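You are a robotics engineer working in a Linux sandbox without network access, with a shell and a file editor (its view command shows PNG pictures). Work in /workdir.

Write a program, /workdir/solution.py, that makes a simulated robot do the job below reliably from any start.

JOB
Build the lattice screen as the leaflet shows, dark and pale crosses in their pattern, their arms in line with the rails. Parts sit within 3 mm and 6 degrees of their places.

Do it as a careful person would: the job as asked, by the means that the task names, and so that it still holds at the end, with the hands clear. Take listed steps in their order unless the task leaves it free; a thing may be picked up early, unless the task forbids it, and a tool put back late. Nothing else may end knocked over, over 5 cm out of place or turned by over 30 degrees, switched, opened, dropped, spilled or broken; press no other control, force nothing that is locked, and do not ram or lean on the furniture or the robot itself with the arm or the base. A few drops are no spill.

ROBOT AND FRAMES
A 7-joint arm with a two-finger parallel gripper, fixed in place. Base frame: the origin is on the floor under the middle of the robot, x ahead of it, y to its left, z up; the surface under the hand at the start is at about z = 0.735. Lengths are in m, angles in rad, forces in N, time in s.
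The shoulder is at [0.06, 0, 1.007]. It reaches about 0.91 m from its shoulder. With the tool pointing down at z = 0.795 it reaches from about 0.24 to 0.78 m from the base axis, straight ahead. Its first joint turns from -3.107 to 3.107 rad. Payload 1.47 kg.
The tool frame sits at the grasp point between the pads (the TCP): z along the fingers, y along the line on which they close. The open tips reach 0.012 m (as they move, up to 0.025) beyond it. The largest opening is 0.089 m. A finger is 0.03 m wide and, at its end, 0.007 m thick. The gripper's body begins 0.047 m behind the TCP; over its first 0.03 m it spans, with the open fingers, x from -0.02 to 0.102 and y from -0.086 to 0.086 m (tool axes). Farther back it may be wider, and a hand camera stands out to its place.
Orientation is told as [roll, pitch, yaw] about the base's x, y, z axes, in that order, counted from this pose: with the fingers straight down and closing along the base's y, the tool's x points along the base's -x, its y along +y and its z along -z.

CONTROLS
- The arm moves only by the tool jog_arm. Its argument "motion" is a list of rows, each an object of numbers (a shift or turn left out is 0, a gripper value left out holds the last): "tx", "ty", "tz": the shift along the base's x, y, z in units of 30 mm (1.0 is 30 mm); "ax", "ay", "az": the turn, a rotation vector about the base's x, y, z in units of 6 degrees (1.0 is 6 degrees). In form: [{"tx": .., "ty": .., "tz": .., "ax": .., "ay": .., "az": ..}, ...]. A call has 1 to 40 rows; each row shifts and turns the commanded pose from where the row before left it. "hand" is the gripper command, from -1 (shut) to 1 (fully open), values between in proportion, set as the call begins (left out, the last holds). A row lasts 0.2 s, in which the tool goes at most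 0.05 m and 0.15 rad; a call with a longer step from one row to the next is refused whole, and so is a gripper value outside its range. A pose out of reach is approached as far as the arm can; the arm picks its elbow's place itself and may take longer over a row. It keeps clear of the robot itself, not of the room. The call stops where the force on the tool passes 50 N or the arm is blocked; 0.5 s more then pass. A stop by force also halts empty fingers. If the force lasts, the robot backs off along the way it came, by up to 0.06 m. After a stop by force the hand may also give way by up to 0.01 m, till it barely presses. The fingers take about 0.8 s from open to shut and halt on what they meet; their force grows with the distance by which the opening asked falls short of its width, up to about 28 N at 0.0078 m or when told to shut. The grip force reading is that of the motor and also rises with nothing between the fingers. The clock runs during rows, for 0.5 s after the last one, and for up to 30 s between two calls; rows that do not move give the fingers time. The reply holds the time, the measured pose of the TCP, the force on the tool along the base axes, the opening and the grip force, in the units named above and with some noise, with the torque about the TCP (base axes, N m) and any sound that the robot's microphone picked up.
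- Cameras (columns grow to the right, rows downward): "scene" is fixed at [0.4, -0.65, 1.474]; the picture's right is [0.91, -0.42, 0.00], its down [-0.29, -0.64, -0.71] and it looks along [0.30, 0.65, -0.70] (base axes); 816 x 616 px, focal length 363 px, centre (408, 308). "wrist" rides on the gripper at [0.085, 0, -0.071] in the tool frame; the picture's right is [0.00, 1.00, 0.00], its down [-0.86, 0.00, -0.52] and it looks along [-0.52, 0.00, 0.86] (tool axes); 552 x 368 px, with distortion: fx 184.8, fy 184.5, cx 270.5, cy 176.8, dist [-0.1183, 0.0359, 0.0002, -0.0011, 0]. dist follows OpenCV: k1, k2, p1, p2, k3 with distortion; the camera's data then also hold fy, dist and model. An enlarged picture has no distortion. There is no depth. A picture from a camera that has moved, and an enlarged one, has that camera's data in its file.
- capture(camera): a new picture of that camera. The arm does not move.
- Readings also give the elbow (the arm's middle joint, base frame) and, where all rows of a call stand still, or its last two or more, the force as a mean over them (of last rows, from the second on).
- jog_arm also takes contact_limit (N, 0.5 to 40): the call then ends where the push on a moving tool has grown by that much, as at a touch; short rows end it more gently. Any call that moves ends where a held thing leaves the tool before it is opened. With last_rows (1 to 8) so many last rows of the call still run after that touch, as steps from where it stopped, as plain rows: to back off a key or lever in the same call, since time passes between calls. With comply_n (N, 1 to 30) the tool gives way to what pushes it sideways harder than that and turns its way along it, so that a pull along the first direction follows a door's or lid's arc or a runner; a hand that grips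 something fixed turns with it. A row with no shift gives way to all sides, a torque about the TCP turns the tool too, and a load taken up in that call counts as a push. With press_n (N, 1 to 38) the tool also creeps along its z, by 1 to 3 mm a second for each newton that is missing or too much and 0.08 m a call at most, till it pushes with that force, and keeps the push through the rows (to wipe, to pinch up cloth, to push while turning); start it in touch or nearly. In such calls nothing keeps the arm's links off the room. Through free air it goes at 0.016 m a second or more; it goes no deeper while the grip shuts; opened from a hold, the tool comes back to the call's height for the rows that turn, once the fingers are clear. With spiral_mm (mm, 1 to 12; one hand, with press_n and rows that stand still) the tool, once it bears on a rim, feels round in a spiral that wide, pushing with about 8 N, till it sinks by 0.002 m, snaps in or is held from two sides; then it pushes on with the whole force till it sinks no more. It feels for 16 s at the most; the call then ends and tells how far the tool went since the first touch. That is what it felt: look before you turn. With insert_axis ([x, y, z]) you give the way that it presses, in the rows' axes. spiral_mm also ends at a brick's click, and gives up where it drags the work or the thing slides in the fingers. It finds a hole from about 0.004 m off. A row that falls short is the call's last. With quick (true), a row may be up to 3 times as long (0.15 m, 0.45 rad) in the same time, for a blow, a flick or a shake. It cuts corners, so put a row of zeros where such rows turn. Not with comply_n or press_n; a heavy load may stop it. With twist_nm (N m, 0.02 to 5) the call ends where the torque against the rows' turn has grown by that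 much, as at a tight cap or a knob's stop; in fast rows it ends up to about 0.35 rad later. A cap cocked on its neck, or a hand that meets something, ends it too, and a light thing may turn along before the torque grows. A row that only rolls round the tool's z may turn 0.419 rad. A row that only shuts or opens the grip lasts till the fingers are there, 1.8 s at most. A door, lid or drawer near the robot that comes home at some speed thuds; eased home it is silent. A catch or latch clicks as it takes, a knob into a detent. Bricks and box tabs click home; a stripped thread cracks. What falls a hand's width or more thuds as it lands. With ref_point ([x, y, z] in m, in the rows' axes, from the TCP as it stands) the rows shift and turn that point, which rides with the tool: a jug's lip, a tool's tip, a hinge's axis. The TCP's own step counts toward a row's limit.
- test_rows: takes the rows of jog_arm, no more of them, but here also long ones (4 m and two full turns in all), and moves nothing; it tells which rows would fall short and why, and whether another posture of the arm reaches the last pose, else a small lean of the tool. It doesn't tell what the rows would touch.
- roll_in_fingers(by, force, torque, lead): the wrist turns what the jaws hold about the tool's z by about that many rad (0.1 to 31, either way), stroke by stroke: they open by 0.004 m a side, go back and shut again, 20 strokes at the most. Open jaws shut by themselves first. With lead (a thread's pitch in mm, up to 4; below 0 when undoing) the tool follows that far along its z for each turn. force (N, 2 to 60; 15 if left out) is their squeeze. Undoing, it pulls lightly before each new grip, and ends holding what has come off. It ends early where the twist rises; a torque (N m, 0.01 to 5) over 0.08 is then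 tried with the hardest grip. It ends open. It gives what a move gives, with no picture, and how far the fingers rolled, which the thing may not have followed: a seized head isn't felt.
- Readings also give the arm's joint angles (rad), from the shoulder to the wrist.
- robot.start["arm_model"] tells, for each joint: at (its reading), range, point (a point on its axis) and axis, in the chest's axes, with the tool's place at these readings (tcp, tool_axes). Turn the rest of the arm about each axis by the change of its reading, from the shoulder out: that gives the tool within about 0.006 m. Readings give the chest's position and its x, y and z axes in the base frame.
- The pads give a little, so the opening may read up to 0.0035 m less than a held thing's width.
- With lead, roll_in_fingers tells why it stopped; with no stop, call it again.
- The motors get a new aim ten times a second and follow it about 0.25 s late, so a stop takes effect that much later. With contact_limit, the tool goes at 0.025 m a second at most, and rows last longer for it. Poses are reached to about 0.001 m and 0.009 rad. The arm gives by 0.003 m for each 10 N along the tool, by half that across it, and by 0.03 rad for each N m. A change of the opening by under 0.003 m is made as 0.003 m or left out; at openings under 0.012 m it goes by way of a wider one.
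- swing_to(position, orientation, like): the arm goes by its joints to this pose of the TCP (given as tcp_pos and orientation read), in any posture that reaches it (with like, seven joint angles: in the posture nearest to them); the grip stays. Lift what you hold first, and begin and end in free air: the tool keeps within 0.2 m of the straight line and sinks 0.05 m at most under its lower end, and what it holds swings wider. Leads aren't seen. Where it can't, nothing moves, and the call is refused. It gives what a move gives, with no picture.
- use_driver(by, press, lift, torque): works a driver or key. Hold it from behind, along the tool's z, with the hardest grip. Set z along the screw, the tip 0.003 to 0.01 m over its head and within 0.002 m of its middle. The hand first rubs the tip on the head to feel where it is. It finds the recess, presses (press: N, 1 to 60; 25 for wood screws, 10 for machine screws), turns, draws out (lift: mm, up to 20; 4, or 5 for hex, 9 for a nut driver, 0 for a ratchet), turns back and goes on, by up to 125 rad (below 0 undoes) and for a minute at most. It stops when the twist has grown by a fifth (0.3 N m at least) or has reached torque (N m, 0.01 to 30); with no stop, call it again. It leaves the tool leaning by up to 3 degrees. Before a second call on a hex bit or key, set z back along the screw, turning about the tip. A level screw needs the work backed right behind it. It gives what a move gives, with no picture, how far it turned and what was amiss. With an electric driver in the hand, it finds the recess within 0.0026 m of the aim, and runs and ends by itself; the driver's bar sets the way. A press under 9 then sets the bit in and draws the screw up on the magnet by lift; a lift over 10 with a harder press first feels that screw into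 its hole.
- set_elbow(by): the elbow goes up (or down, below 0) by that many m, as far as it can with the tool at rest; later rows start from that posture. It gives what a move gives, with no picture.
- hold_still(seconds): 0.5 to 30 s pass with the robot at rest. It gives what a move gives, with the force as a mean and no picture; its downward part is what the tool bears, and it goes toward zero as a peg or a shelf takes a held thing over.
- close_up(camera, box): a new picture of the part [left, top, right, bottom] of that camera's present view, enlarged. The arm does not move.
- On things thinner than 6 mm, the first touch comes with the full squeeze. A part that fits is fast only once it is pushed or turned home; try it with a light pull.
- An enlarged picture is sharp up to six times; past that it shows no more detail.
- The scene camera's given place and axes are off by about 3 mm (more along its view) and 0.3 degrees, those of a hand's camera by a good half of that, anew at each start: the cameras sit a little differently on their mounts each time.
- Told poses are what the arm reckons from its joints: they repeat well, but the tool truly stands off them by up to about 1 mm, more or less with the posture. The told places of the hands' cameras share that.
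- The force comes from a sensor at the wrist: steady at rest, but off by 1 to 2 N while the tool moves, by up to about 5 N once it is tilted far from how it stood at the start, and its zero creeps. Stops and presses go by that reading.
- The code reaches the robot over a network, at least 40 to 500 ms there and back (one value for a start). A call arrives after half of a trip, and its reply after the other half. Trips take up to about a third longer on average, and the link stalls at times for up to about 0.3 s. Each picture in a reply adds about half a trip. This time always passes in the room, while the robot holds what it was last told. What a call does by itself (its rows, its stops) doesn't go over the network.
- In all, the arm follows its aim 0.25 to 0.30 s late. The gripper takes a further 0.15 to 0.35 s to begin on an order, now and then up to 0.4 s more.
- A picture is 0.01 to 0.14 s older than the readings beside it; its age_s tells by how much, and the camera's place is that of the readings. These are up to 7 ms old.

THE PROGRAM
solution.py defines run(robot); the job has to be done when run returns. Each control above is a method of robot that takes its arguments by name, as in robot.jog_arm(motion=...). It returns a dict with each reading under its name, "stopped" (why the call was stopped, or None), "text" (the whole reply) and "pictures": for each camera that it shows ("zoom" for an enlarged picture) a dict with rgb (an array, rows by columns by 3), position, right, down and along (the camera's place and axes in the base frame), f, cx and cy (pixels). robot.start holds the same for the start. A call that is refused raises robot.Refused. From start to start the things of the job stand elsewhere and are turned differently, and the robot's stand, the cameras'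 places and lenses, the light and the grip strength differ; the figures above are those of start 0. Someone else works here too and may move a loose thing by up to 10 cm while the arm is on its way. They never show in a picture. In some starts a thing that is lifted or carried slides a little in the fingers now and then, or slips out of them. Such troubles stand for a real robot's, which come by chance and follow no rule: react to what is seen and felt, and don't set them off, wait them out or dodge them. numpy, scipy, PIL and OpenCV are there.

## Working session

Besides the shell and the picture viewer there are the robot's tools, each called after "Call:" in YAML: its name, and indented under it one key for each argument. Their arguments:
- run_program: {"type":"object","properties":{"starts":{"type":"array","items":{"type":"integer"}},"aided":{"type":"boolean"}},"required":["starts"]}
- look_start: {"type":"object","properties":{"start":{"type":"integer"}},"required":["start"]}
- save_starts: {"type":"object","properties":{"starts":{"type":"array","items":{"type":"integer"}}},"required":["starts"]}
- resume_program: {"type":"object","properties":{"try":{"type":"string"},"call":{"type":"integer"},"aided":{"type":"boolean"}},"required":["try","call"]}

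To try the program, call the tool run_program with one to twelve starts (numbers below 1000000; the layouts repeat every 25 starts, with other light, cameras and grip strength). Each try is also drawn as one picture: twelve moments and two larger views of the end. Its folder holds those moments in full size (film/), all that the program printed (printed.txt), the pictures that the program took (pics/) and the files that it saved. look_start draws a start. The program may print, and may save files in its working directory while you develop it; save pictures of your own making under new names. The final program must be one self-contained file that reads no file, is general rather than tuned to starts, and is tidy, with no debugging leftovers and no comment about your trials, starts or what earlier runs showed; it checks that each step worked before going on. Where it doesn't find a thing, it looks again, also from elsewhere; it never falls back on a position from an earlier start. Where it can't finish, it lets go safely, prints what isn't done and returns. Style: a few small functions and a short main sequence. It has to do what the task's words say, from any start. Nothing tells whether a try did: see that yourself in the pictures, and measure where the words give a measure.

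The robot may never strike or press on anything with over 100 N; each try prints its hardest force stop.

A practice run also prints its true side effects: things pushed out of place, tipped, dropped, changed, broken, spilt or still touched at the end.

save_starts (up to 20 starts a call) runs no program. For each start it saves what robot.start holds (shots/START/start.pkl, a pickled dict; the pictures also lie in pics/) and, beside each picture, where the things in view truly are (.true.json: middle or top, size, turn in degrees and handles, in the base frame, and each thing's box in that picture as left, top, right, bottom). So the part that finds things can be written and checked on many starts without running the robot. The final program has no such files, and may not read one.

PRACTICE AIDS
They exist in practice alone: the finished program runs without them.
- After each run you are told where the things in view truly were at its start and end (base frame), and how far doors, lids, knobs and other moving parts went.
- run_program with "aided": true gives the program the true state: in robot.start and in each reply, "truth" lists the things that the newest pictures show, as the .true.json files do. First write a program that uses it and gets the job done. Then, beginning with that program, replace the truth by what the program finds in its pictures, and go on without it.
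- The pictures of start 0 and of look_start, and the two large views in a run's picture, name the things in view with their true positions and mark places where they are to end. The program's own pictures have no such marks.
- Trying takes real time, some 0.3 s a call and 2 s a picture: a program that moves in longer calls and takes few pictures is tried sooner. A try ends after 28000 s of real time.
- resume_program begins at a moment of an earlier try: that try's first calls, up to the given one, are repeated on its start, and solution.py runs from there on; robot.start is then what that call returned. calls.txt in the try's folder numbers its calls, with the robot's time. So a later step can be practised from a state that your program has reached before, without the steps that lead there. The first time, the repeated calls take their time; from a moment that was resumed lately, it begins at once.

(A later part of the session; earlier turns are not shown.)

```bash
cd /workdir; cat src/e_plan.py
```

```text
# ---------------------------------------------------------------- planning

APPROACH, RETREAT, HOVER = 55 * MM, 45 * MM, 26 * MM


class Relief:
    """The height of all that stands on the table, swollen by a range of safety margins."""

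    CELL, CORNER, CELLS = 2 * MM, -0.5, 800
    MARGINS = np.array([0, 2, 4, 8, 14, 22]) * MM
    LINK = 70 * MM

    def __init__(self, things, table):
        height = np.full((self.CELLS, self.CELLS), table, np.float32)
        for thing in things:
            points = thing.points
            np.maximum.at(height, self.cells(points), points[:, 2].astype(np.float32))
        layers = []
        for wider, margin in zip(np.diff(np.r_[self.MARGINS, self.LINK]), np.r_[self.MARGINS[1:], self.LINK]):
            width = 2 * round(wider / self.CELL) + 1
            height = cv2.dilate(height, cv2.getStructuringElement(cv2.MORPH_ELLIPSE, (width, width)))
            layers.append(height + np.float32(0.75 * margin))
        self.layers, self.for_links = np.dstack(layers[:-1]), layers[-1]

    def cells(self, points):
        cells = np.clip((points[..., :2] - self.CORNER) / self.CELL, 0, self.CELLS - 1).astype(int)
        return cells[..., 0], cells[..., 1]

    def margin(self, points):
        """For each set of points, the widest of the margins that it keeps."""
        kept = (points[..., 2:] > self.layers[self.cells(points)]).all(axis=-2)
        return self.MARGINS[kept.sum(axis=-1)]

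    def margin_at(self, poses, points):
        return self.margin(points @ poses[..., :3, :3].swapaxes(-1, -2) + poses[..., None, :3, 3])

    def admits(self, linkage, tools, wrist=2.7):
        """Joint angles for the tool poses, and whether the arm gets there with its links clear."""
        angles, reached = linkage.solve(tools)
        joints = linkage.forward(angles)[1]
        ends = np.stack([joints[:, 6], backed(tools, 0.26)[:, :3, 3], joints[:, 5], joints[:, 3]], axis=1)
        points = np.linspace(ends[:, :-1], ends[:, 1:], 12)
        clear = (points[..., 2] > self.for_links[self.cells(points)]).all(axis=(0, 2))
        return angles, reached & clear & (abs(angles[:, 6]) < wrist)


@dataclass
class Grasp:
    """A way to hold a part: the tool's pose in the part's frame before and after the fingers shut."""
    tool: np.ndarray
    hold: np.ndarray
    width: float
    opening: float
    cost: float
    firm: bool
    rolled: bool


def grasp(kind, width, touch, turn, lean, pitch, roll, depth, aside):
    """The fingers close on the point touch, depth from their tips and aside of their middle.

    With lean they take a part that lies on its side. With roll they come at a slant to
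    its faces, to reach farther, and the part tips as they shut. In mm and degrees.
    """
    tip = fingertip(width * MM) / MM
    base = pose(np.array(touch) * MM, turn * DEG * Z) @ pose(turn=lean * DEG * X) @ pose(turn=pitch * DEG * Y)
    tool, hold = (base @ pose(turn=angle * DEG * X) @ DOWN @ pose((aside * MM, 0, (depth - tip) * MM))
                  for angle in (roll, 0))
    x, y, z = apply(inverse(tool), SHAPES[kind].points).T / MM
    gripped, passed = y[(abs(x) < 15.5) & (z < tip + 0.5)], y[(abs(x) < 17) & (z < tip + 2)]
    if ((z < -43) & (x > -65)).any() or (not roll and np.ptp(gripped) > width + 0.3):
        return None
    middle = (gripped.min() + gripped.max()) / 2 if roll else 0
    opening = 2 * np.ceil(abs(passed - middle).max() + 6)
    central = not (touch[0] or aside or (kind == "cross" and turn % 180 + touch[2]))
    firm = central and not (lean or roll) and abs(pitch) <= 30 and depth >= 3
    cost = (abs(pitch) + 3 * abs(roll) + abs(touch[0]) / 3 + abs(aside) - 3 * depth + opening / 2) / 30
    return Grasp(tool @ pose(middle * MM * Y), hold, width * MM, opening * MM, cost + (not firm), firm, bool(roll))


@functools.cache
def grasps(kind):
    """All the ways to hold a part of this kind."""
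    middle, sides, around, none, lying = [(0, 0, 0)], (0, 180), range(0, 360, 15), [0], (-90, 90)
    pitches, steep = range(-45, 46, 15), range(-90, 91, 15)
    corners = [(9, 0), (4, 0), (6, 9), (6, -9), (4, 10), (4, -10), (3, 11.5), (3, -11.5)]
    # width, then the choices of touch, turn, lean, pitch, roll and (depth, aside)
    options = {
        "cross": [(20.3, middle, sides, none, pitches, none, [(9, 0)]),
                  (48, middle, (90, 270), none, steep, none, corners[:6]),
                  (68, middle, around, lying, none, none, corners[1:]),
                  (16, [(0, 0, 24.5)], around, none, steep, none, corners)],
        "finial": [(20, [(0, 0, 5.6)], around, none, range(-135, 136, 15), none, corners),
                   (44, middle, around, lying, none, none, corners[1:])],
        "rail": [(26, [(x, 0, 0) for x in (0, -40, 40, -75, 75)], sides, none, pitches, (0, -8, 8, -15, 15, -20, 20),
                  [(5, 0), (3, 0), (0, 0), (0, 8), (0, -8), (-2, 8), (-2, -8), (-4, 0)]),
                 (18, [(x, 0, 0) for x in (0, -50, 50)], sides, lying, (0, -15, 15), (0, -15, 15), [(-5, 0)])],
        "crest": [(14, [(0, 0, 0), (-22, 0, -2), (22, 0, -2)], sides, none, pitches, range(-30, 31, 10),
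                   [(12, 0), (7, 0)]),
                  (14, middle, sides, none, pitches, none, [(-11, 0)]),
                  (40, [(0, 0, 4)], sides, lying, pitches, none, [(4, 0), (0, 0), (-3, 0)])],
    }[kind]
    found = (grasp(kind, width, *choice[:-1], *choice[-1])
             for width, *choices in options for choice in itertools.product(*choices))
    return sorted(filter(None, found), key=lambda way: way.cost)


def retakes(kind, rest):
    """The best two ways to take a part that rests like this on a flat top, to set it upright if that can be."""
    floor = apply(rest, SHAPES[kind].skin)[:, 2].min()
    way = next(way for way in sorted(grasps(kind), key=lambda way: way.hold[2, 2] > -0.7)
               if (rest @ way.tool)[2, 2] < -0.7
               and apply(rest @ way.tool, hand_points(way.opening))[:, 2].min() > floor + 3.5 * MM)
    return [(way.tool @ pose(turn=turn * Z), way.opening) for turn in (0, np.pi)]


def alike(kind, where):
    """The poses in which the part looks the same, as far as its grasps don't cover them."""
    return [where, where @ pose(turn=np.pi * X)] if kind in ("cross", "rail") else [where]


def strain(tools, angles):
    """How awkward these tool poses are."""
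    wrung = np.maximum(abs(angles[:, [4, 6]]) - (1.2, 2), 0).sum(axis=1)
    return slant(tools) + 2 * wrung + np.maximum(0.9 - angles[:, 3], 0) + np.maximum(0.4 - angles[:, 5], 0)


def crowding(margin):
    return np.interp(margin / MM, (2, 4, 8, 14), (1.2, 0.6, 0.2, 0))


def same_grip(one, other):
    """Whether two tool poses put the fingers in much the same places."""
    return np.linalg.norm((one - other)[:3, 3]) < 20 * MM and abs(one[:3, 1] @ other[:3, 1]) > 0.95


def points_down(top_rows):
    """Whether a tool points down enough for its height, by the third rows of its poses."""
    return top_rows[..., 2] < np.where(top_rows[..., 3] < TABLE + 0.24, -0.45, 0.1)


def workable(linkage, relief, tools, back):
    """The strain of each tool pose; infinite if the arm can't take it or back off from it."""
    steep = np.flatnonzero(points_down(tools[:, 2]))
    costs = np.full(len(tools), np.inf)
    if len(steep):
        angles, admitted = relief.admits(linkage, tools[steep])
        admitted &= relief.admits(linkage, backed(tools[steep], back))[1]
        costs[steep[admitted]] = strain(tools[steep], angles)[admitted]
    return costs


def leeway(relief, tool, way):
    """The margin that the open hand keeps on its way to and from this pose; none if it can't shut there."""
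    path = np.array([backed(tool, back * MM) for back in (0, 6, 12, 20, 30, 42)])
    shuts = way.rolled or relief.margin_at(tool, hand_points(way.width)) > 0
    return shuts * relief.margin_at(path, hand_points(way.opening)).min()


def pickups(linkage, relief, thing, firm, goals=None):
    """Yields the ways to take the thing that might serve the goals: cost, margin, its pose and the grasp."""
    ends = np.array([where[2] for _, where in goals]) if goals else None
    options = [(where, way) for way in grasps(thing.kind) for where in alike(thing.kind, thing.pose)
               if (way.firm or not firm) and (not goals or points_down(ends @ way.hold).any())]
    tools = np.reshape([where @ way.tool for where, way in options], (-1, 4, 4))
    possible = np.flatnonzero((relief.margin_at(tools, hand_points(0.03)[::12]) > 0) | firm)
    costs = workable(linkage, relief, tools[possible], APPROACH) + [options[i][1].cost for i in possible]
    for cost, i in sorted(zip(costs, possible)):
        margin = cost < np.inf and leeway(relief, tools[i], options[i][1])
        if margin:
            yield cost, margin, *options[i]


def delivery(linkage, relief, goals, tool_in_part, way):
    """The best of the (cost, pose) goals for a part that is held like this, or None."""
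    tools = np.array([where for _, where in goals]) @ tool_in_part
    costs = workable(linkage, relief, tools, RETREAT) + [cost for cost, _ in goals]
    best = None
    for i in np.argsort(costs):
        if costs[i] == np.inf or (best and costs[i] > best[0]):
            break
        margin, above = leeway(relief, tools[i], way), nudged(tools[i], HOVER * Z)
        if margin > 0 and relief.admits(linkage, above[None])[1][0]:
            best = min(best or (np.inf,), (costs[i] + crowding(margin), goals[i][1]), key=lambda goal: goal[0])
    return best


def sweep(linkage, ends, corners, pace, turning):
    """Tool poses through the corners (x, y, z, share of the turn) between two sets of joint angles."""
    swing = abs(ends[1] - ends[0]) @ (0.5, 0.3, 0.3, 0.3, 0.5, 0.5, 1)
    steps = []
    for a, b in zip(corners, corners[1:]):
        count = int(np.ceil(max(np.linalg.norm(b[:3] - a[:3]) / pace, (b[3] - a[3]) * swing / turning)))
        steps += [*np.linspace(a, b, count + 1)[1:], b]
    steps = np.array(steps)
    tools = linkage.forward(ends[0] + steps[:, 3:] * (ends[1] - ends[0]))[0]
    tools[:, :3, 3] = steps[:, :3]
    return tools


def ways_between(start, goal, detours, cruise):
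    """Lists of corners from one place to another: short and low ones first, yet above cruise if they can be."""
    ways = {}
    for rise, lift, drop, detour in itertools.product((0, 15, 30, 50, 80, 120, 170, 230, 300), (0, 50, 500),
                                                      (0, 30, 500), [None, *itertools.product(detours, (0.5, 0, 1))]):
        height = min(start[2], goal[2]) + rise * MM
        first, last = (p + np.clip(height - p[2], 0, up * MM) * Z for p, up in ((start, lift), (goal, drop)))
        middle = [(*first, 0), *([(*detour[0][:2], height, detour[1])] if detour else []), (*last, 1)]
        corners = np.array([(*start, 0), *middle, (*goal, 1)])
        corners = corners[np.r_[True, np.abs(np.diff(corners, axis=0)).max(axis=1) > 1e-7]]
        length = np.linalg.norm(np.diff(corners[:, :3], axis=0), axis=1).sum()
        low = min(corner[2] for corner in middle) < cruise and np.linalg.norm((goal - start)[:2]) > 0.02
        ways[corners.tobytes()] = (length + 0.5 * corners[:, 2].max() + 0.01 * len(corners) + 0.5 * low, corners)
    return [corners for _, corners in sorted(ways.values(), key=lambda way: way[0])]


def route(linkage, relief, start, goal, body, detours, cruise):
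    """Rows of tool poses that take the body's points clear of everything to the goal, or None."""
    ends = linkage.solve(np.array([start, goal]))[0]
    margins = relief.margin_at(np.array([start, goal]), body)
    ways = ways_between(start[:3, 3], goal[:3, 3], detours, cruise)
    for wish, corners in itertools.product((22 * MM, 8 * MM), ways):
        tools = sweep(linkage, ends, corners, 8 * MM, 0.06)
        needs = [wish]
        for end, margin in zip((start, goal), margins):
            aside = np.linalg.norm(tools[:, :2, 3] - end[:2, 3], axis=1)
            turned = np.linalg.norm(tools[:, :3, :3] - end[:3, :3], axis=(1, 2))
            needs.append(margin + 0.3 * aside + 0.02 * turned)
        need = functools.reduce(np.minimum, needs)
        need = Relief.MARGINS[np.searchsorted(Relief.MARGINS, need + 1e-6) - 1]
        if all((relief.margin_at(tools[::skip], body) >= need[::skip]).all() for skip in (8, 1)):
            angles, admitted = relief.admits(linkage, tools, wrist=3)
            away = np.linalg.norm(tools[:, :3, 3] - start[:3, 3], axis=1) > (0.03 if admitted[0] else 0.12)
            if admitted[away].all() and (abs(np.diff(angles[:, 6])) < 1).all():
                return [*sweep(linkage, ends, corners, 30 * MM, 0.13)[:-1], goal]
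    return None
```

```bash
cd /workdir; cat src/f_build.py
```

```text
# ---------------------------------------------------------------- the job

PATTERN = ("dark pale pale dark", "pale dark dark pale", "dark pale pale dark")
# The fixed furnishings of the work mat, as they stand round the screen's foot.
FURNISHINGS = [("mat", pose((0, 0.07, -0.025))),
               ("leaflet", pose((0, 0.14, -0.025), 60 * DEG * X) @ pose(0.15 * Y)),
               ("long rack", pose((0.255, 0.075, -0.019))),
               *(("rack", pose((x, y, -0.019))) for x in (-0.24, 0.24) for y in (-0.085, -0.15))]
SEAT = {"cross": 26 * MM, "finial": 14 * MM, "crest": 16 * MM, "rail": 61 * MM}


@dataclass(eq=False)
class Slot:
    """A place in the screen, along the rail of the slot below, and the part that is in it."""
    kind: str
    below: "Slot" = None
    along: float = 0.0
    dark: bool = False
    part: Thing = None

    def __str__(self):
        return f"{'dark ' * self.dark}{self.kind}"

    @property
    def pose(self):
        rail = self.below.part.pose
        return levelled(rail, rail[:3, 0]) @ pose((self.along, 0, 9 * MM + SEAT[self.kind]))

    def takes(self, thing):
        return (thing.kind, thing.dark) == (self.kind, self.dark)

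    def rests_on(self, other):
        """Whether the part in this slot has to come off before the one in the other can."""
        if not self.below:
            return False
        beneath = self.kind == "rail" and other.kind == "cross" and other.below is self.below
        return beneath or other is self.below or self.below.rests_on(other)

    def suits(self, thing, distance, angle):
        """Whether the thing stands in this slot to within that distance and angle."""
        turns = itertools.product(alike(self.kind, thing.pose), turns_of(self.kind, self.pose))
        if self.kind == "finial":
            lean = np.arccos(min(thing.pose[:3, 2] @ self.pose[:3, 2], 1))
        else:
            lean = min(np.linalg.norm(difference(one, other)[1]) for one, other in turns)
        note("MISFIT", str(self), round(np.linalg.norm(thing.place - self.pose[:3, 3]) * 1000, 1), round(lean / DEG, 1), thing.place.round(4))
        return np.linalg.norm(thing.place - self.pose[:3, 3]) < distance and lean < angle


def leaflet_steps(foot):
    rail, slots = Slot("foot", part=foot), []
    for tier in PATTERN:
        slots += [Slot("cross", rail, x * MM, tone == "dark") for x, tone in zip(HOLES["rail"], tier.split())]
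        rail = Slot("rail", rail)
        slots.append(rail)
    return slots + [Slot("crest", rail), Slot("finial", rail, -75 * MM), Slot("finial", rail, 75 * MM)]


def levelled(where, along):
    """The upright pose at this place whose x axis keeps its line and points the given way."""
    x = unit(where[:3, 0] * (1, 1, 0))
    x *= np.sign(x @ along)
    return frame(where[:3, 3], x, np.cross(Z, x), Z)


def turns_of(kind, where, step=180):
    """The pose turned about its own z axis in all the ways that are as good."""
    return [where @ pose(turn=angle * DEG * Z) for angle in range(0, 360, 15 if kind == "finial" else step)]


class Builder:
    def __init__(self, robot):
        self.arm = Arm(robot)
        self.linkage = self.arm.linkage
        self.foot, self.furnishings, self.loose, self.slots = None, [], [], []
        self.vanished = []      # things that a close look did not find where they had been seen
        self.held, self.in_hand, self.grasp = None, None, None
        self.table, self.pale_tone = TABLE + 0.1, None

    # ---- what is where

    @property
    def placed(self):
        return [slot.part for slot in self.slots if slot.part]

    @property
    def fixed(self):
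        return self.furnishings + [self.foot] * bool(self.foot)

    @property
    def mat(self):
        return self.furnishings[0]

    def things(self, without=None):
        return [thing for thing in self.fixed + self.loose + self.placed if thing is not without]

    def relief(self, without=None, finished=False):
        return Relief(self.things(without) + (self.finished_screen() if finished else []), self.table)

    def finished_screen(self):
        slots = leaflet_steps(self.foot)
        for slot in slots:
            slot.part = Thing(slot.kind, slot.pose)
        return [slot.part for slot in slots]

    def missing(self):
        """The open slots for which no part has been found."""
        spare, lacking = list(self.loose), []
        for slot in self.slots:
            part = slot.part or next(filter(slot.takes, spare), None)
            if not part:
                lacking.append(slot)
            elif part in spare:
                spare.remove(part)
        return lacking

    def in_range(self, point):
        """Whether a loose part could be at this point."""
        if self.slots:
            x, y, _ = apply(inverse(self.mat.pose), point)
            if y < -0.32 or (abs(x) < 0.19 and y > 0.1):
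                return False
        return 0.2 < np.linalg.norm((point - self.linkage.shoulder)[:2]) < 0.95

    # ---- getting about

    def travel(self, goal, relief=None):
        """Takes the hand, with what it holds, clear of everything to the goal."""
        arm, relief = self.arm, relief or self.relief()
        body = hand_points(round(arm.gap / (2 * MM)) * 2 * MM)
        if self.held:
            body = np.vstack([body, apply(self.in_hand, self.held.shape.skin)])
        detours = apply(self.foot.pose, [(x, y, 0) for x in (-0.24, 0, 0.24) for y in (-0.14, 0)]) if self.foot else []
        for _ in range(3):
            rows = route(self.linkage, relief, arm.aim, goal, body, detours, 0 if self.held else TABLE + 0.125)
            if rows is None:
                raise Mishap("there is no free way")
            for chunk in portions(rows, 16):
                if not arm.follow(chunk) and "robot's body" not in arm.reply["stopped"]:
                    raise Mishap(f"the arm was stopped: {arm.reply['stopped']}")
                on_course = near(arm.tool, chunk[-1], 10 * MM, 4 * DEG)
                arm.aim = arm.aim if on_course else arm.tool
                arm.straighten(lambda tools: relief.margin_at(tools, body).min() >= 8 * MM)
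                if not on_course:
                    note("OFF COURSE")
                    break
            else:
                return arm.move(goal, rest=0)
        raise Mishap("the arm is held up on its way")

    def view_from(self, tools, relief):
        """Goes to the first of these tool poses that is in free air; tells whether there was one."""
        tools = np.array(tools)
        free = relief.admits(self.linkage, tools)[1] & (relief.margin_at(tools, hand_points(0.09)) > 0.02)
        if free.any():
            self.travel(tools[free.argmax()], relief)
        return free.any()

    def polar(self, azimuth, radius, height, twist, lean=0):
        """A tool pose round the shoulder; without twist the camera looks toward the robot."""
        place = self.linkage.shoulder * (1, 1, 0) + (radius * np.cos(azimuth), radius * np.sin(azimuth), height)
        return pose(place, (azimuth - np.pi - twist) * Z) @ DOWN @ pose(turn=lean * Y)

    def get_ready(self):
        """Takes up a plain posture, high above the table and clear of the robot's mast."""
        x, y, _ = self.arm.tool[:3, 3] - self.linkage.shoulder
        self.arm.move(nudged(self.arm.tool, max(1.08 - self.arm.tool[2, 3], 0) * Z))
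        self.arm.swing(self.polar(np.clip(np.arctan2(y, x), 0, 90 * DEG), 0.45, 1.08, -90 * DEG))

    def withdraw(self):
        """Takes the hand well clear of the screen."""
        x, y, _ = self.foot.place - self.linkage.shoulder
        self.view_from([self.polar(np.arctan2(y, x), 0.33, 1.15, -90 * DEG)], self.relief())

    def tour(self, round_):
        """Pictures of the whole table within reach; each round takes them from other places."""
        radius, twists = ((0.53, (-90, 90)), (0.45, (-135, 135)), (0.6, (-30, 30)))[round_ % 3]
        self.arm.grip(0.089)
        relief, views = self.relief(), []
        for twist, azimuths in zip(twists, (range(100, 0, -16), range(0, 101, 16))):
            for azimuth in azimuths:
                tools = [self.polar(azimuth * DEG, radius - inward, height, twist * DEG)
                         for inward in (0, 0.06, 0.12) for height in (1.02, 1.06, 1.1)]
                if self.view_from(tools, relief):
                    views += [self.arm.picture(box) for box in ([15, 25, 292, 210], [250, 25, 527, 210])]
        return views

    def look_at(self, points, sights):
        """Pictures of the points, one for each (twist, lean) in degrees that the arm can take."""
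        relief, middle, views = self.relief(), (points.min(axis=0) + points.max(axis=0)) / 2, []
        x, y, _ = middle - self.linkage.shoulder
        for twist, lean in sights:
            tool = self.polar(np.arctan2(y, x), 0, 0, twist * DEG, lean * DEG)
            camera = tool @ WRIST_CAMERA
            if self.view_from([nudged(tool, middle - camera[:3, 3] - distance * camera[:3, 2])
                               for distance in (0.22, 0.26, 0.3, 0.34, 0.38)], relief):
                if self.arm.gap < 0.08:
                    self.arm.grip(0.089)
                views.append(self.arm.picture_of(points))
        return views

    # ---- looking for things

    def find_foot(self, views):
        """Finds the screen's foot, and by looks at it from all sides how the camera sits."""
        found = search(views, {"foot"}, self.in_range)
        note("feet", [(thing.place.round(3), round(thing.support, 2)) for thing in found])
        if not found:
            raise Mishap("the screen's foot is not to be seen")
        self.set_foot(found[0].pose)
        self.table += 0.1
        looks = self.look_at(self.foot.points, [(90, 0), (90, -30), (45, 25), (0, 0), (0, -20), (-45, 25),
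                                                (-90, -30), (-90, 0)])
        where = calibrate([(SHAPES["foot"], self.foot.pose, looks)])[0]
        self.set_foot(calibrate([(SHAPES["foot"], settle("foot", where, looks).pose, looks)])[0])
        racks = [(thing.shape, thing.pose, best_views(views, thing.kind, thing.pose))
                 for thing in self.furnishings if thing.kind.endswith("rack")]
        views = looks + best_views(views, "rail", self.foot.pose)
        where = calibrate([(SHAPES["rail"], self.foot.pose, views), *racks])[0]
        note("foot", where.round(4), "mount", (np.concatenate(difference(np.eye(4), View.mount)) * 1000).round(2), fit(SHAPES["rail"], where, looks)[1])
        if fit(SHAPES["rail"], where, looks)[1] < SURE["rail"]:
            self.table, View.mount = TABLE + 0.1, np.eye(4)
            raise Mishap("the screen's foot is not where it seemed to be")
        self.set_foot(where)
        self.slots = leaflet_steps(self.foot)
        return looks

    def set_foot(self, where):
        self.foot = Thing("foot", levelled(where, np.cross(where[:3, 3] - self.linkage.shoulder, Z)))
        self.table = self.foot.place[2] - 34 * MM
        if not self.slots:      # they stay where they are if the foot is moved later on
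            self.furnishings = [Thing(kind, self.foot.pose @ place) for kind, place in FURNISHINGS]

    def take_stock(self, views):
        """Checks the known parts against these pictures, and looks for the missing ones in them."""
        for thing in list(self.loose):
            shown, thing.moves = best_views(views, thing.kind, thing.pose), min(thing.moves, 1)
            if shown and not self.refine(thing, shown, 3, 5):
                self.loose.remove(thing)
        for rests in (RESTS, RESTS + LEANS):
            kinds = {slot.kind for slot in self.missing()}
            found = search(views, kinds, self.in_range, self.things(without=self.mat), rests) if kinds else []
            found = [thing for thing in found if thing.sureness > 1.2 or not any(map(thing.overlaps, self.vanished))]
            tones = {thing: thing.tone(views) for thing in found if thing.kind == "cross"}
            self.pale_tone = self.pale_tone or max(tones.values(), default=None)
            for thing in found:
                thing.dark = thing in tones and bool(tones[thing] < 0.52 * self.pale_tone)
                note("found", len(rests), thing.kind, thing.dark, thing.place.round(4), round(thing.support, 2), round(slant(thing.pose) / DEG), round(tones.get(thing, 0)))
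                if any(slot.takes(thing) for slot in self.missing()):
                    self.loose.append(thing)
        self.ground()

    def ground(self):
        """Sets the parts that rest on the table or the mat to just that height."""
        for thing, level in itertools.product(self.loose, (self.table, self.mat.place[2])):
            sunk = level - thing.points[:, 2].min()
            if -1.5 * MM < sunk < 3 * MM:
                thing.pose = nudged(thing.pose, sunk * Z)

    def inspect(self):
        """Looks over the parts that were built in last, and opens the slots that are amiss."""
        latest = [slot for slot in self.slots if slot.part][-5:]
        if not latest:
            return
        views = self.look_at(np.vstack([slot.part.points for slot in latest]), [(140, -20), (-140, -20)])
        for slot in reversed(latest if views else []):
            thing, borne = slot.part, [other for other in self.slots if other.part and other.rests_on(slot)]
            seen = self.refine(thing, views, 1, 3) or (
                not borne and self.refine(thing, self.look_at(thing.points, [(110, -10), (-110, -10), (90, 0)]), 1, 3))
            note("INSPECT", len(borne), seen)
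            if (seen and not slot.suits(thing, 2.7 * MM, 5 * DEG)) or not (seen or borne):
                for opened in [slot, *borne]:
                    self.loose.append(opened.part)
                    opened.part = None

    def survey(self):
        """Finds out anew where everything is."""
        if not self.slots:
            self.get_ready()
        self.inspect()
        views = []
        for round_ in range(3):
            views += self.tour(round_)
            if not (round_ or self.placed):
                views += self.find_foot(views)
            self.take_stock(views)
            note("missing", [str(slot) for slot in self.missing()])
            if not self.missing():
                break
        note(dump(self))

    def refine(self, thing, views, shift, turn):
        """Corrects a thing's pose from close pictures; tells whether they show it there."""
        if not views:
            return False
        others = [other for other in self.loose + self.placed + [self.held] if other and other is not thing
                  and np.linalg.norm(other.place - thing.place) < other.shape.size + 0.12]
        views = [view.behind(others) for view in views]
        kind = "rail" if thing is self.foot else thing.kind
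        shape = SHAPES[kind]
        where, thing.support = match(kind, thing.pose, views, shift, turn)
        if thing.sureness < 1.4:
            rough, _ = climb(shape, thing.pose, views, 5 * MM, 8 * MM / shape.size)
< truncated lines 306-364 >
...()
        return True

    def press(self, tool):
        """Goes down till the held part bears; gives how high above this pose the tool then is."""
        if self.arm.glide(nudged(tool, -5 * MM * Z), 1.5 * MM, rest=0, contact_limit=4):
            self.arm.glide(self.arm.tool)
        note("lowered, high by", ((self.arm.tool - tool)[:3, 3] / MM).round(1))
        return self.arm.tool[2, 3] - tool[2, 3]

    def lower(self, goal, exact):
        """Lets the held part down on its goal; tells whether it got as far down, or exactly that far."""
        arm, tool = self.arm, goal @ inverse(self.in_hand)
        arm.move(nudged(tool, 14 * MM * Z), pace=6 * MM, rest=0)
        high = self.press(tool)
        if self.holding and 2.5 * MM < high < 10 * MM:
            # A peg has caught on the rim of its hole: shake it in.
            t = np.linspace(0, 2 * np.pi, 25)
            arm.follow(nudged(tool, np.c_[np.sin(2 * t), np.sin(3 * t), high / MM - 0.5 - 0.4 * t] * MM),
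                       contact_limit=12)
            high = self.press(tool)
        if self.holding and (abs(high) if exact else high) < 3.5 * MM:
            return True
        arm.move(nudged(arm.tool, max(HOVER - high, 5 * MM) * Z), pace=5 * MM)
        return False

    def put(self, goals, bearer=None):
        """Sets the held part on the best of the goals, which may ride on a bearer that is looked at first."""
        thing, bearer_pose = self.held, bearer.pose if bearer else None
        # The crest can't be made out against a rail of the same wood, so it waits beside it.
        waiting = HOVER * Z - 0.07 * self.foot.pose[:3, 1] * bool(bearer and thing.kind == "crest")
        for attempt in range(8):
            goal, in_hand = self.deliver(goals), self.in_hand
            self.travel(nudged(goal @ inverse(in_hand), waiting))
            view = self.look_at_held([apply(goal, lattice((-0.06, -0.02, -0.035), (0.06, 0.02, -0.025), 1))])
            if not near(in_hand, self.in_hand, 3 * MM, 4 * DEG):
                continue
            unseen = bearer and thing.kind != "rail" and not self.refine(bearer, [view], 0.7, (0.1, 0.1, 0.3))
            if bearer:      # the aim leans toward the foot's plumb line, so that the pegs' play doesn't add up
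                plumb = np.clip((self.foot.place - bearer.place) * (1, 1, 0), -0.35 * MM, 0.35 * MM)
                goal = nudged(bearer.pose @ inverse(bearer_pose) @ goal, plumb)
            aside = 0.5 * MM * np.sqrt(attempt) * np.array([np.cos(2.4 * attempt), np.sin(2.4 * attempt), 0])
            if self.lower(nudged(goal, aside), exact=bool(bearer)):
                self.let_go(goal)
                if not self.refine(thing, [self.arm.picture_of(thing.points)], (1.5, 1.5, 1), 3):
                    raise Mishap(f"the {thing.kind} did not stay as it was put")
                return
            if unseen:
                break
        raise Mishap(f"the {thing.kind} does not go in")

    def let_go(self, where):
        thing, self.held = self.held, None
        thing.pose = where
        self.loose.append(thing)
        self.arm.grip(self.grasp.opening)
        self.arm.move(backed(self.arm.aim, RETREAT), pace=10 * MM)

    def rack_places(self, kind):
        """The poses in which the part stands in a rack."""
        holes = {"cross": HOLES, "finial": HOLES, "crest": {"long rack": [0]}}.get(kind, {})
        return [where for rack in self.fixed for x in holes.get(rack.kind, ()) for where in turns_of(
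            kind, rack.pose @ pose((x * MM, 0, 6 * MM + SEAT[kind])), 15 if kind == "cross" else 180)]

    def mat_places(self, kind, rest):
        """The poses in which the part rests like this on the mat, well inside its edge."""
        skin = apply(rest, SHAPES[kind].skin)
        spots = (pose((x, y, -skin[:, 2].min()), turn * DEG * Z) for x, y, turn in
                 grid(np.arange(-0.3, 0.31, 0.03), np.arange(-0.2175, 0.05, 0.03), range(0, 360, 30)))
        return [self.mat.pose @ spot @ rest for spot in spots if apply(spot, skin)[:, 1].min() > -0.257]

    def free_places(self, thing, places, sunk=0):
        """(cost, pose) for those of the places that are free and out of the screen's way."""
        relief, goals = self.relief(without=thing, finished=True), []
        for where in places:
            points = apply(where, thing.shape.skin[::3])
            points[:, 2] = np.maximum(points[:, 2], points[:, 2].min() + sunk) + 7.5 * MM
            if relief.margin(points) >= 8 * MM:
                goals.append(((not sunk) + np.linalg.norm(where[:3, 3] - thing.place), where))
        return goals

    def handy(self, thing, goals, rest):
        """Those of the goals from which the part can be taken again, the awkward ones at a higher cost."""
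        relief = self.relief(without=thing, finished=True)
        poses, again = np.reshape([where for _, where in goals], (-1, 4, 4)), []
        for tool, opening in retakes(thing.kind, rest):
            margins = relief.margin_at(poses @ tool, hand_points(opening)[::3])
            again.append(workable(self.linkage, relief, poses @ tool, APPROACH)
                         + np.where(margins >= 4 * MM, crowding(margins), np.inf))
        return [(cost + more, where) for (cost, where), more in zip(goals, np.min(again, axis=0)) if more < np.inf]

    def parking(self, thing):
        """Goals where the part can wait the right way up."""
        goals = self.free_places(thing, self.rack_places(thing.kind), sunk=8.5 * MM)
        if thing.kind in ("rail", "crest"):
            goals += self.free_places(thing, self.mat_places(thing.kind, np.eye(4)))
        return self.handy(thing, goals, np.eye(4))

    def layovers(self, thing):
        """Goals on the way to upright for a part that can't be righted in one go."""
        if thing.kind == "rail":        # let go at a slant, it drops on its broad side
            anywhere = self.free_places(thing, self.mat_places("rail", np.eye(4)))
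            goals = self.parking(thing) + [(cost + 5, where) for cost, where in anywhere]
            return [(cost + drop / 5, where @ pose((7 + drop) * MM * Z, 45 * DEG * X))
                    for cost, where in goals for drop in (0, 5, 10)]
        spin, goals = np.arctan2(*thing.pose[2, :2]), []
        if thing.kind == "cross":       # it lies with its arms level, or with one of them touching
            level = np.pi * np.round(spin / np.pi)
            spin = level + np.clip(np.round((spin - level) / (15 * DEG)), -1, 1) * 15 * DEG
        if thing.kind == "crest":       # laid over an end of the top rail, it can be taken by its faces
            top, relief = self.slots[-1].below.part, self.relief(without=thing)
            spin = np.pi * np.round(spin / np.pi)
            ends = [top.pose @ pose(turn=side * 90 * DEG * Z) @ pose((0, -96 * MM, 16 * MM)) @ LYING
                    for side in (-1, 1) if top]
            goals = [(-5, where) for end in ends if self.plan(Thing("crest", end), self.parking(thing), False, relief)
                     for where in turns_of("crest", end)]
        rest = LYING @ pose(turn=spin * Z)
        places = self.handy(thing, self.free_places(thing, self.mat_places(thing.kind, rest)), rest)
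        return goals + [(cost + 200 * drop, nudged(same, drop * Z))
                        for cost, where in places for same in alike(thing.kind, where) for drop in (0, 5 * MM)]

    def pinned(self, thing):
        """Whether another part is in the way of lifting this one."""
        others = [other for other in self.loose + self.placed if other is not thing]
        return Relief(others, self.table).margin(thing.points + 14 * MM * Z) == 0

    def plan(self, thing, goals, firm, relief=None):
        """The best pickup that also serves one of the goals, as (cost, pose, grasp), or None."""
        relief, best, serving = relief or self.relief(without=thing), None, 0
        if not goals or thing.moves > 4 or self.pinned(thing):
            return None
        for cost, margin, where, way in itertools.islice(pickups(self.linkage, relief, thing, firm, goals), 120):
            if best and cost > best[0] - serving / 2:
                break
            cost += crowding(margin) + 2 * sum(same_grip(tool, where @ way.tool) for tool in thing.balks)
            goal = (not best or cost < best[0]) and delivery(self.linkage, relief, goals, way.hold, way)
            if goal and (not best or cost + goal[0] < best[0]):
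                best, serving = (cost + goal[0], where, way), goal[0]
        return best

    def deliver(self, goals):
        """The best goal for the part as it really lies in the fingers."""
        now = self.arm.tool @ self.in_hand
        goals = [(cost + 0.1 * np.linalg.norm(where[:3, :3] - now[:3, :3]), where) for cost, where in goals]
        really, planned = inverse(self.in_hand), self.grasp.hold
        for hold in [really] + [planned] * bool(near(self.in_hand, inverse(planned), 1.5 * MM, 5 * DEG)):
            goal = delivery(self.linkage, self.relief(), goals, hold, self.grasp)
            if goal:
                return goal[1]
        raise Mishap(f"the {self.held.kind} lies badly in the fingers")

    def carry(self, thing, goals, bearer=None):
        """Moves the part to one of the goals, firmly held if they are on a bearer; tells whether it can."""
        for _ in range(4):
            pickup = self.plan(thing, goals, firm=bool(bearer))
            note("CARRY" if not bearer else "", thing.kind, thing.place.round(3), len(goals), bool(pickup))
            if not pickup:
                return False
            if self.pick(thing, *pickup[1:]):
                self.put(goals, bearer)
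                return True
        raise Mishap(f"the {thing.kind} looks different every time")

    def park(self, thing):
        return self.carry(thing, self.parking(thing))

    def install(self, slot, parts):
        """Puts the handiest of the parts in the slot; tells whether one can be taken firmly enough."""
        goals = [(0, where) for where in turns_of(slot.kind, slot.pose)]
        plans = {thing: self.plan(thing, goals, firm=True) for thing in parts}
        thing = min(filter(plans.get, parts), default=None,
                    key=lambda thing: plans[thing][0] + 8 * min(self.distance_from_screen(thing), 0.18))
        if not (thing and self.carry(thing, goals, slot.below.part)):
            return False
        if slot.suits(thing, 2 * MM, 4 * DEG):
            self.loose.remove(thing)
            slot.part = thing
            if slot.kind == "rail":
                thing.pose = levelled(thing.pose, self.foot.pose[:3, 0])
        return True

    def distance_from_screen(self, thing):
        x, y, _ = apply(inverse(self.foot.pose), thing.place)
        return np.hypot(max(abs(x) - 0.1, 0), y)

    def on_screen(self, thing):
        x, y, z = apply(inverse(self.foot.pose), thing.points).T
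        return ((abs(x) < 0.105) & (abs(y) < 0.02) & (z > 0)).any()

    def clear_site(self):
        """Parks the parts that the rising screen would shut in."""
        later = Relief(self.fixed + self.finished_screen(), self.table)
        for thing in sorted(self.loose, key=self.distance_from_screen):
            distance, behind = self.distance_from_screen(thing), apply(inverse(self.foot.pose), thing.place)[1] > -0.03
            upright = slant(thing.pose) < 25 * DEG
            if thing.moves or upright and (distance > 0.15 or (thing.kind == "cross" and not behind)):
                continue
            ways = itertools.islice(pickups(self.linkage, later, thing, firm=upright), 8)
            roomy = any(margin >= 8 * MM or not upright for _, margin, _, _ in ways)
            if not roomy or (behind and distance < 0.13) or (not upright and distance < 0.2):
                if not (self.park(thing) or upright):
                    self.carry(thing, self.layovers(thing))

    def fill(self, slot):
        """Does the next thing that is needed to get a part into this slot."""
        intruders = list(filter(self.on_screen, self.loose))
        if self.install(slot, list(filter(slot.takes, intruders or self.loose))):
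            return
        parts = intruders or sorted(filter(slot.takes, self.loose), key=self.distance_from_screen)
        neighbours = [other for other in self.loose if not other.moves and other not in parts
                      and any(np.linalg.norm(other.place - thing.place) < 0.15 for thing in parts)]
        if not (any(map(self.park, parts)) or any(self.carry(thing, self.layovers(thing)) for thing in parts)
                or any(map(self.park, neighbours))):
            raise Mishap(f"no {slot} can be taken")

    def open_slots(self):
        return [slot for slot in self.slots if not slot.part]

    def build(self):
        """Fills the slots in the leaflet's order, and looks each tier over before going on."""
        self.clear_site()
        while self.open_slots():
            slot = self.open_slots()[0]
            self.fill(slot)
            if slot.part and (slot.along > 0.05 or slot.kind == "rail" or not self.open_slots()):
                self.inspect()

    def set_down(self):
        """Lowers the held part till it touches, over a free spot of the mat if there is a way, and lets go."""
        arm, rest = self.arm, DOWN @ self.in_hand
        rest[:3, 3] = 0
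        with suppress(Mishap):
            goals = self.free_places(self.held, self.mat_places(self.held.kind, rest))
            above = self.deliver([(cost, nudged(where, HOVER * Z)) for cost, where in goals])
            self.travel(above @ inverse(self.in_hand))
        arm.glide(nudged(arm.aim, (TABLE - arm.aim[2, 3]) * Z), 3 * MM, contact_limit=3)
        self.let_go(arm.tool @ self.in_hand)

    def recover(self):
        """Gets the hand empty and clear of everything."""
        arm = self.arm
        if self.held:
            arm.glide(nudged(arm.tool, 10 * MM * Z), 4 * MM, rest=5)
        for way_out in (lambda: self.put(self.parking(self.held)), self.set_down):
            with suppress(Exception):
                if self.holding:
                    way_out()
        self.held = None
        arm.glide(backed(arm.tool, 30 * MM), 8 * MM)
        arm.glide(nudged(arm.tool, 20 * MM * Z))


def run(robot):
    builder, setbacks = Builder(robot), []
    while setbacks.count(len(builder.placed)) < 6:
        try:
            builder.survey()
            note(experiment(builder))
            builder.build()
            builder.withdraw()
            print("The screen is built.")
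            return
        except Exception as mishap:     # whatever went wrong, the hand is freed and all is looked at anew
            print("Looking again:", mishap)
            note("MISHAP", mishap, "" if isinstance(mishap, Mishap) else "BUG " + __import__("traceback").format_exc())
            setbacks.append(len(builder.placed))
            builder.recover()
    print("Not done:", ", ".join(map(str, builder.open_slots())) or "the screen")
```

```bash
cd /workdir; sed -n 300,368p src/f_build.py; cat t_l15.py; cat src/z_dev.py; ls runs/020_start183/*.pkl; cat sim.py
```

```text
        views = [view.behind(others) for view in views]
        kind = "rail" if thing is self.foot else thing.kind
        shape = SHAPES[kind]
        where, thing.support = match(kind, thing.pose, views, shift, turn)
        if thing.sureness < 1.4:
            rough, _ = climb(shape, thing.pose, views, 5 * MM, 8 * MM / shape.size)
            other, support = match(kind, rough, views, shift, turn)
            if support > thing.support + 0.05:
                where, thing.support = other, support
        note("refine", thing.kind, round(thing.support, 2), (difference(thing.pose, where)[0] / MM).round(1), (difference(thing.pose, where)[1] / DEG).round(1), show(views[-1], shape, where))
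        if thing.sureness > 1:
            thing.pose = where
        return thing.sureness > 1

    @property
    def holding(self):
        return bool(self.held) and self.arm.gap > 4 * MM

    def look_at_held(self, also=()):
        """Measures how the part lies in the fingers; gives the picture."""
        tool, thing = self.arm.tool, self.held
        if not self.holding:
            raise Mishap(f"the {thing.kind} is not in the fingers")
        thing.pose = tool @ self.in_hand
        view = self.arm.picture_of(np.vstack([thing.points, *also]))
        where, thing.support = locate_held(thing, tool, view, self.grasp.firm)
        note(show(view, thing.shape, where))
        if thing.sureness > 0.7:
            thing.pose, self.in_hand = where, inverse(tool) @ where
        elif abs(self.arm.gap - self.grasp.width) > 3 * MM:
            raise Mishap(f"the {thing.kind} lies badly in the fingers")
        return view

    # ---- handling parts

    def pick(self, thing, where, way):
        """Takes the thing, unless a close look shows that this needs a new plan; tells which."""
        note("PICK", thing.kind, thing.dark, where[:3, 3].round(4), "firm", way.firm, "rolled", way.rolled, "cost", round(way.cost, 2), round(way.width, 4), way.opening, "slant", round(slant(where @ way.tool) / DEG))
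        arm, thing.pose, views = self.arm, where, []
        arm.grip(way.opening)
        self.travel(backed(where @ way.tool, APPROACH))
        for first in (True, False):
            views.append(arm.picture_of(thing.points))
            if not self.refine(thing, views, (2, 2, 0.6), 4):
                self.loose.remove(thing)
                self.vanished.append(thing)
                raise Mishap(f"the {thing.kind} is not where it was")
            if first and not near(thing.pose, where, 2.5 * MM, 5 * DEG):
                return False
            if first:
                arm.move(backed(thing.pose @ way.tool, 35 * MM), rest=0)
            arm.glide(thing.pose @ way.tool, 5 * MM, contact_limit=6)
            if not near(arm.tool, thing.pose @ way.tool, 3 * MM, 3 * DEG):
                thing.balks += (arm.tool,)
                raise Mishap(f"the fingers met something at the {thing.kind}")
        if way.rolled:      # the part tips as the fingers shut, and must not press on the screen then
            arm.glide(nudged(arm.aim, (9 if self.on_screen(thing) else -5) * MM * Z), MM, contact_limit=3)
        arm.grip(0)
        self.loose.remove(thing)
        self.held, self.grasp, thing.moves = thing, way, thing.moves + 1
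        self.in_hand = inverse(arm.tool) @ thing.pose @ way.tool @ inverse(way.hold)
        self.in_hand[1, 3] = inverse(way.hold)[1, 3]
        arm.move(nudged(arm.aim, 22 * MM * Z), pace=8 * MM)
        if not (thing.kind == "crest" and way.firm and self.on_screen(thing)):
            self.look_at_held()
        return True

    def press(self, tool):
        """Goes down till the held part bears; gives how high above this pose the tool then is."""
import sim
from sim import *
sim.layout=lambda s: pickle.load(open(sys.argv[1],'rb'))
b=Fake(10); msg=''
try: b.build()
except Mishap as m: msg=m
print(len(b.open_slots()),msg,*b.story)


_LOG = None
_N = [0]
def note(*a):
    global _LOG
    import time
    if _LOG is None: _LOG = open('log.txt', 'w')
    with np.printoptions(suppress=True, linewidth=250):
        print(f"{time.process_time():.0f}", *(str(x).replace('\n', ' ').replace('np.float64','').replace('array','') for x in a), file=_LOG, flush=True)
def show(view, shape, where):
    _N[0] += 1
    im = np.clip(255 * (view.rgb / 255) ** 0.65, 0, 255).astype(np.uint8)
    e = shape.outline((inverse(where) @ view.camera)[:3, 3]); P = apply(where, e[:, :3])
    for p, ok in zip(view.project(P), view.sees(P)):
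        if abs(p).max() < 5000: cv2.circle(im, tuple(np.round(p * 16).astype(int)), 9, (0, 255, 0) if ok else (255, 0, 0), -1, cv2.LINE_AA, 4)
    cv2.imwrite(f'fit{_N[0]:03d}.jpg', im[..., ::-1])
    return f'fit{_N[0]:03d}'
def dump(b):
    import pickle
    _N[0] += 1
    pickle.dump([(t.kind, t.pose, t.dark) for t in [b.foot] + b.loose], open(f'lay{_N[0]:03d}.pkl', 'wb'))
    return f'lay{_N[0]:03d}'
_TODO = [("crest", 35, 3), ("rail", 62, 22)]
def experiment(b):
    import os, resource
    if os.getcwd().endswith("start10") and _TODO:
        while _TODO:
            kind, roll, drop = _TODO.pop(0)
            th = min((x for x in b.loose if x.kind == kind), key=b.distance_from_screen)
            goals = [(c, nudged(w, drop * MM * Z)) for c, w in b.free_places(th, b.mat_places(kind, pose(turn=roll * DEG * X))) if b.distance_from_screen(Thing(kind, w)) > 0.1]
            while not b.pick(th, *b.plan(th, goals, False)[1:]): pass
            g = b.deliver(goals); b.travel(nudged(g @ inverse(b.in_hand), HOVER * Z)); b.arm.glide(g @ inverse(b.in_hand), 3 * MM, contact_limit=4); b.let_go(g)
        raise Mishap("experiment")
    return f"{os.getcwd()} {resource.getrusage(0).ru_maxrss // 1000} MB"
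runs/020_start183/lay001.pkl
runs/020_start183/lay097.pkl
runs/020_start183/lay119.pkl
runs/020_start183/lay136.pkl
runs/020_start183/lay151.pkl
runs/020_start183/lay166.pkl
"""Offline planning harness: kinematic stand-in for the robot, perfect vision."""
import sys, pickle, time, os, numpy as np, cv2
import sol_dev as S
from sol_dev import *
import ut
def layout(s):
    if os.path.exists(f'lay{s}.pkl'): return pickle.load(open(f'lay{s}.pkl','rb'))
    L,_=pickle.load(open(f'found{s}.pkl','rb')); tr=ut.truth(s); out=[]; n={}
    for kind,T,sup in L:
        if kind.endswith('rack') or (kind!='foot' and sup<SURE[kind]): continue
        dark=False
        if kind=='cross':
            t=min(tr,key=lambda t:np.linalg.norm(T[:3,3]-t['centre'])); dark=t['name'].startswith('dark')
        out.append((kind,T,dark))
    return out
class FakeArm(Arm):
    def __init__(self,start):
        self.linkage=Linkage(start); self.tool=self.aim=pose(start['tcp_pos'])@DOWN; self.gap=0.089; self.reply={'stopped':None,'force':[0,0,0]}; self.rows=0
    def follow(self,poses,**o):
        self.tool=self.aim=np.array(poses[-1]); self.rows+=len(poses); return True
    def straighten(self,f): pass
    def grip(self,gap): self.gap=gap or self.width
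    def picture_of(self,p): return None
class Fake(Builder):
    def __init__(self,s):
        start=pickle.load(open(f'shots/{s%25}/start.pkl','rb'))
        Arm0=S.Arm; S.Arm=lambda robot:FakeArm(start); Builder.__init__(self,None); S.Arm=Arm0
        L=layout(s); self.set_foot(L[0][1]); self.slots=leaflet_steps(self.foot); self.story=[]
        for k,T,d in L[1:]:
            t=Thing(k,T,1,d)
            if any(sl.takes(t) for sl in self.missing()): self.loose.append(t)
        self.ground()
    def survey(self): pass
    def refine(self,*a,**k): return True
    def look_at_held(self,*a,**k): self.held.pose=self.arm.tool@self.in_hand
    def lower(self,goal,*a,**k): self.arm.follow([goal@inverse(self.in_hand)]); return True
    def pick(self,thing,where,way):
        self.arm.width=way.width; m=leeway(self.relief(without=thing),where@way.tool,way)
        self.story.append(f"{thing.kind[:3]}{'' if way.firm else '*'}{slant(where@way.tool)/DEG:.0f}/{m*1000:.0f}")
        return Builder.pick(self,thing,where,way)
    def let_go(self,where):
        m=leeway(self.relief(),self.arm.tool,self.grasp)
        self.story[-1]+=f">{'S' if abs(apply(inverse(self.foot.pose),where[:3,3])[:2]).max()<0.08 and where[2,3]>0.79 else 'P'}{slant(self.arm.tool)/DEG:.0f}/{m*1000:.0f}"
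        t=self.held; Builder.let_go(self,where)
        if t.kind=='rail' and slant(where)>0.3: t.pose=levelled(nudged(where,(self.mat.place[2]+0.009-where[2,3])*Z),X)
def top(b,tools=(),px=1100,centre=None,span=1.1):
    im=np.full((px*3//5,px,3),235,np.uint8); I=inverse(b.foot.pose); c=np.array([0,0.05]) if centre is None else apply(I,centre)[:2]
    items=[(t.points,{'mat':(200,210,220),'leaflet':(250,250,250),'rack':(220,200,140),'long rack':(220,200,140),'foot':(150,110,80),'rail':(190,120,70),'crest':(200,60,60),'finial':(60,140,60),'cross':(70,40,20) if t.dark else (240,170,60)}[t.kind]) for t in b.things()]
    items+=[(apply(T,hand_points(g)),(0,0,255)) for T,g in tools]
    for P,col in sorted(items,key=lambda it:it[0][:,2].mean()):
        q=(apply(I,P)[:,:2]-c)*(1,-1)*px/span+(px/2,px*0.3)
        for x,y in np.unique(q.astype(int),axis=0): cv2.circle(im,(int(x),int(y)),0 if col==(0,0,255) else max(1,int(0.0015*px/span)),col,-1)
    return im
if __name__=='__main__':
    for s in eval(sys.argv[1]):
        t=time.time(); b=Fake(s); msg=''
        if len(sys.argv)>2:
            for kind,h in (('crest',0.007),('rail',0.013)):
                th=min((x for x in b.loose if x.kind==kind),key=b.distance_from_screen); b.loose.remove(th)
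                g=b.free_places(th,b.mat_places(kind,LYING)); g=[w for _,w in g if b.distance_from_screen(Thing(kind,w))>0.13]; th.pose=g[np.random.default_rng(s).integers(len(g))]; b.loose.append(th)
        try:
            b.build()
        except Mishap as m: msg=m
        print(s,f'{time.time()-t:.0f}s','open',len(b.open_slots()),msg,'|',*[x for x in b.story if not(x.startswith('cro0/') and '>S0' in x and not x.startswith(('cro0/2>','cro0/4>')))],flush=True)
```

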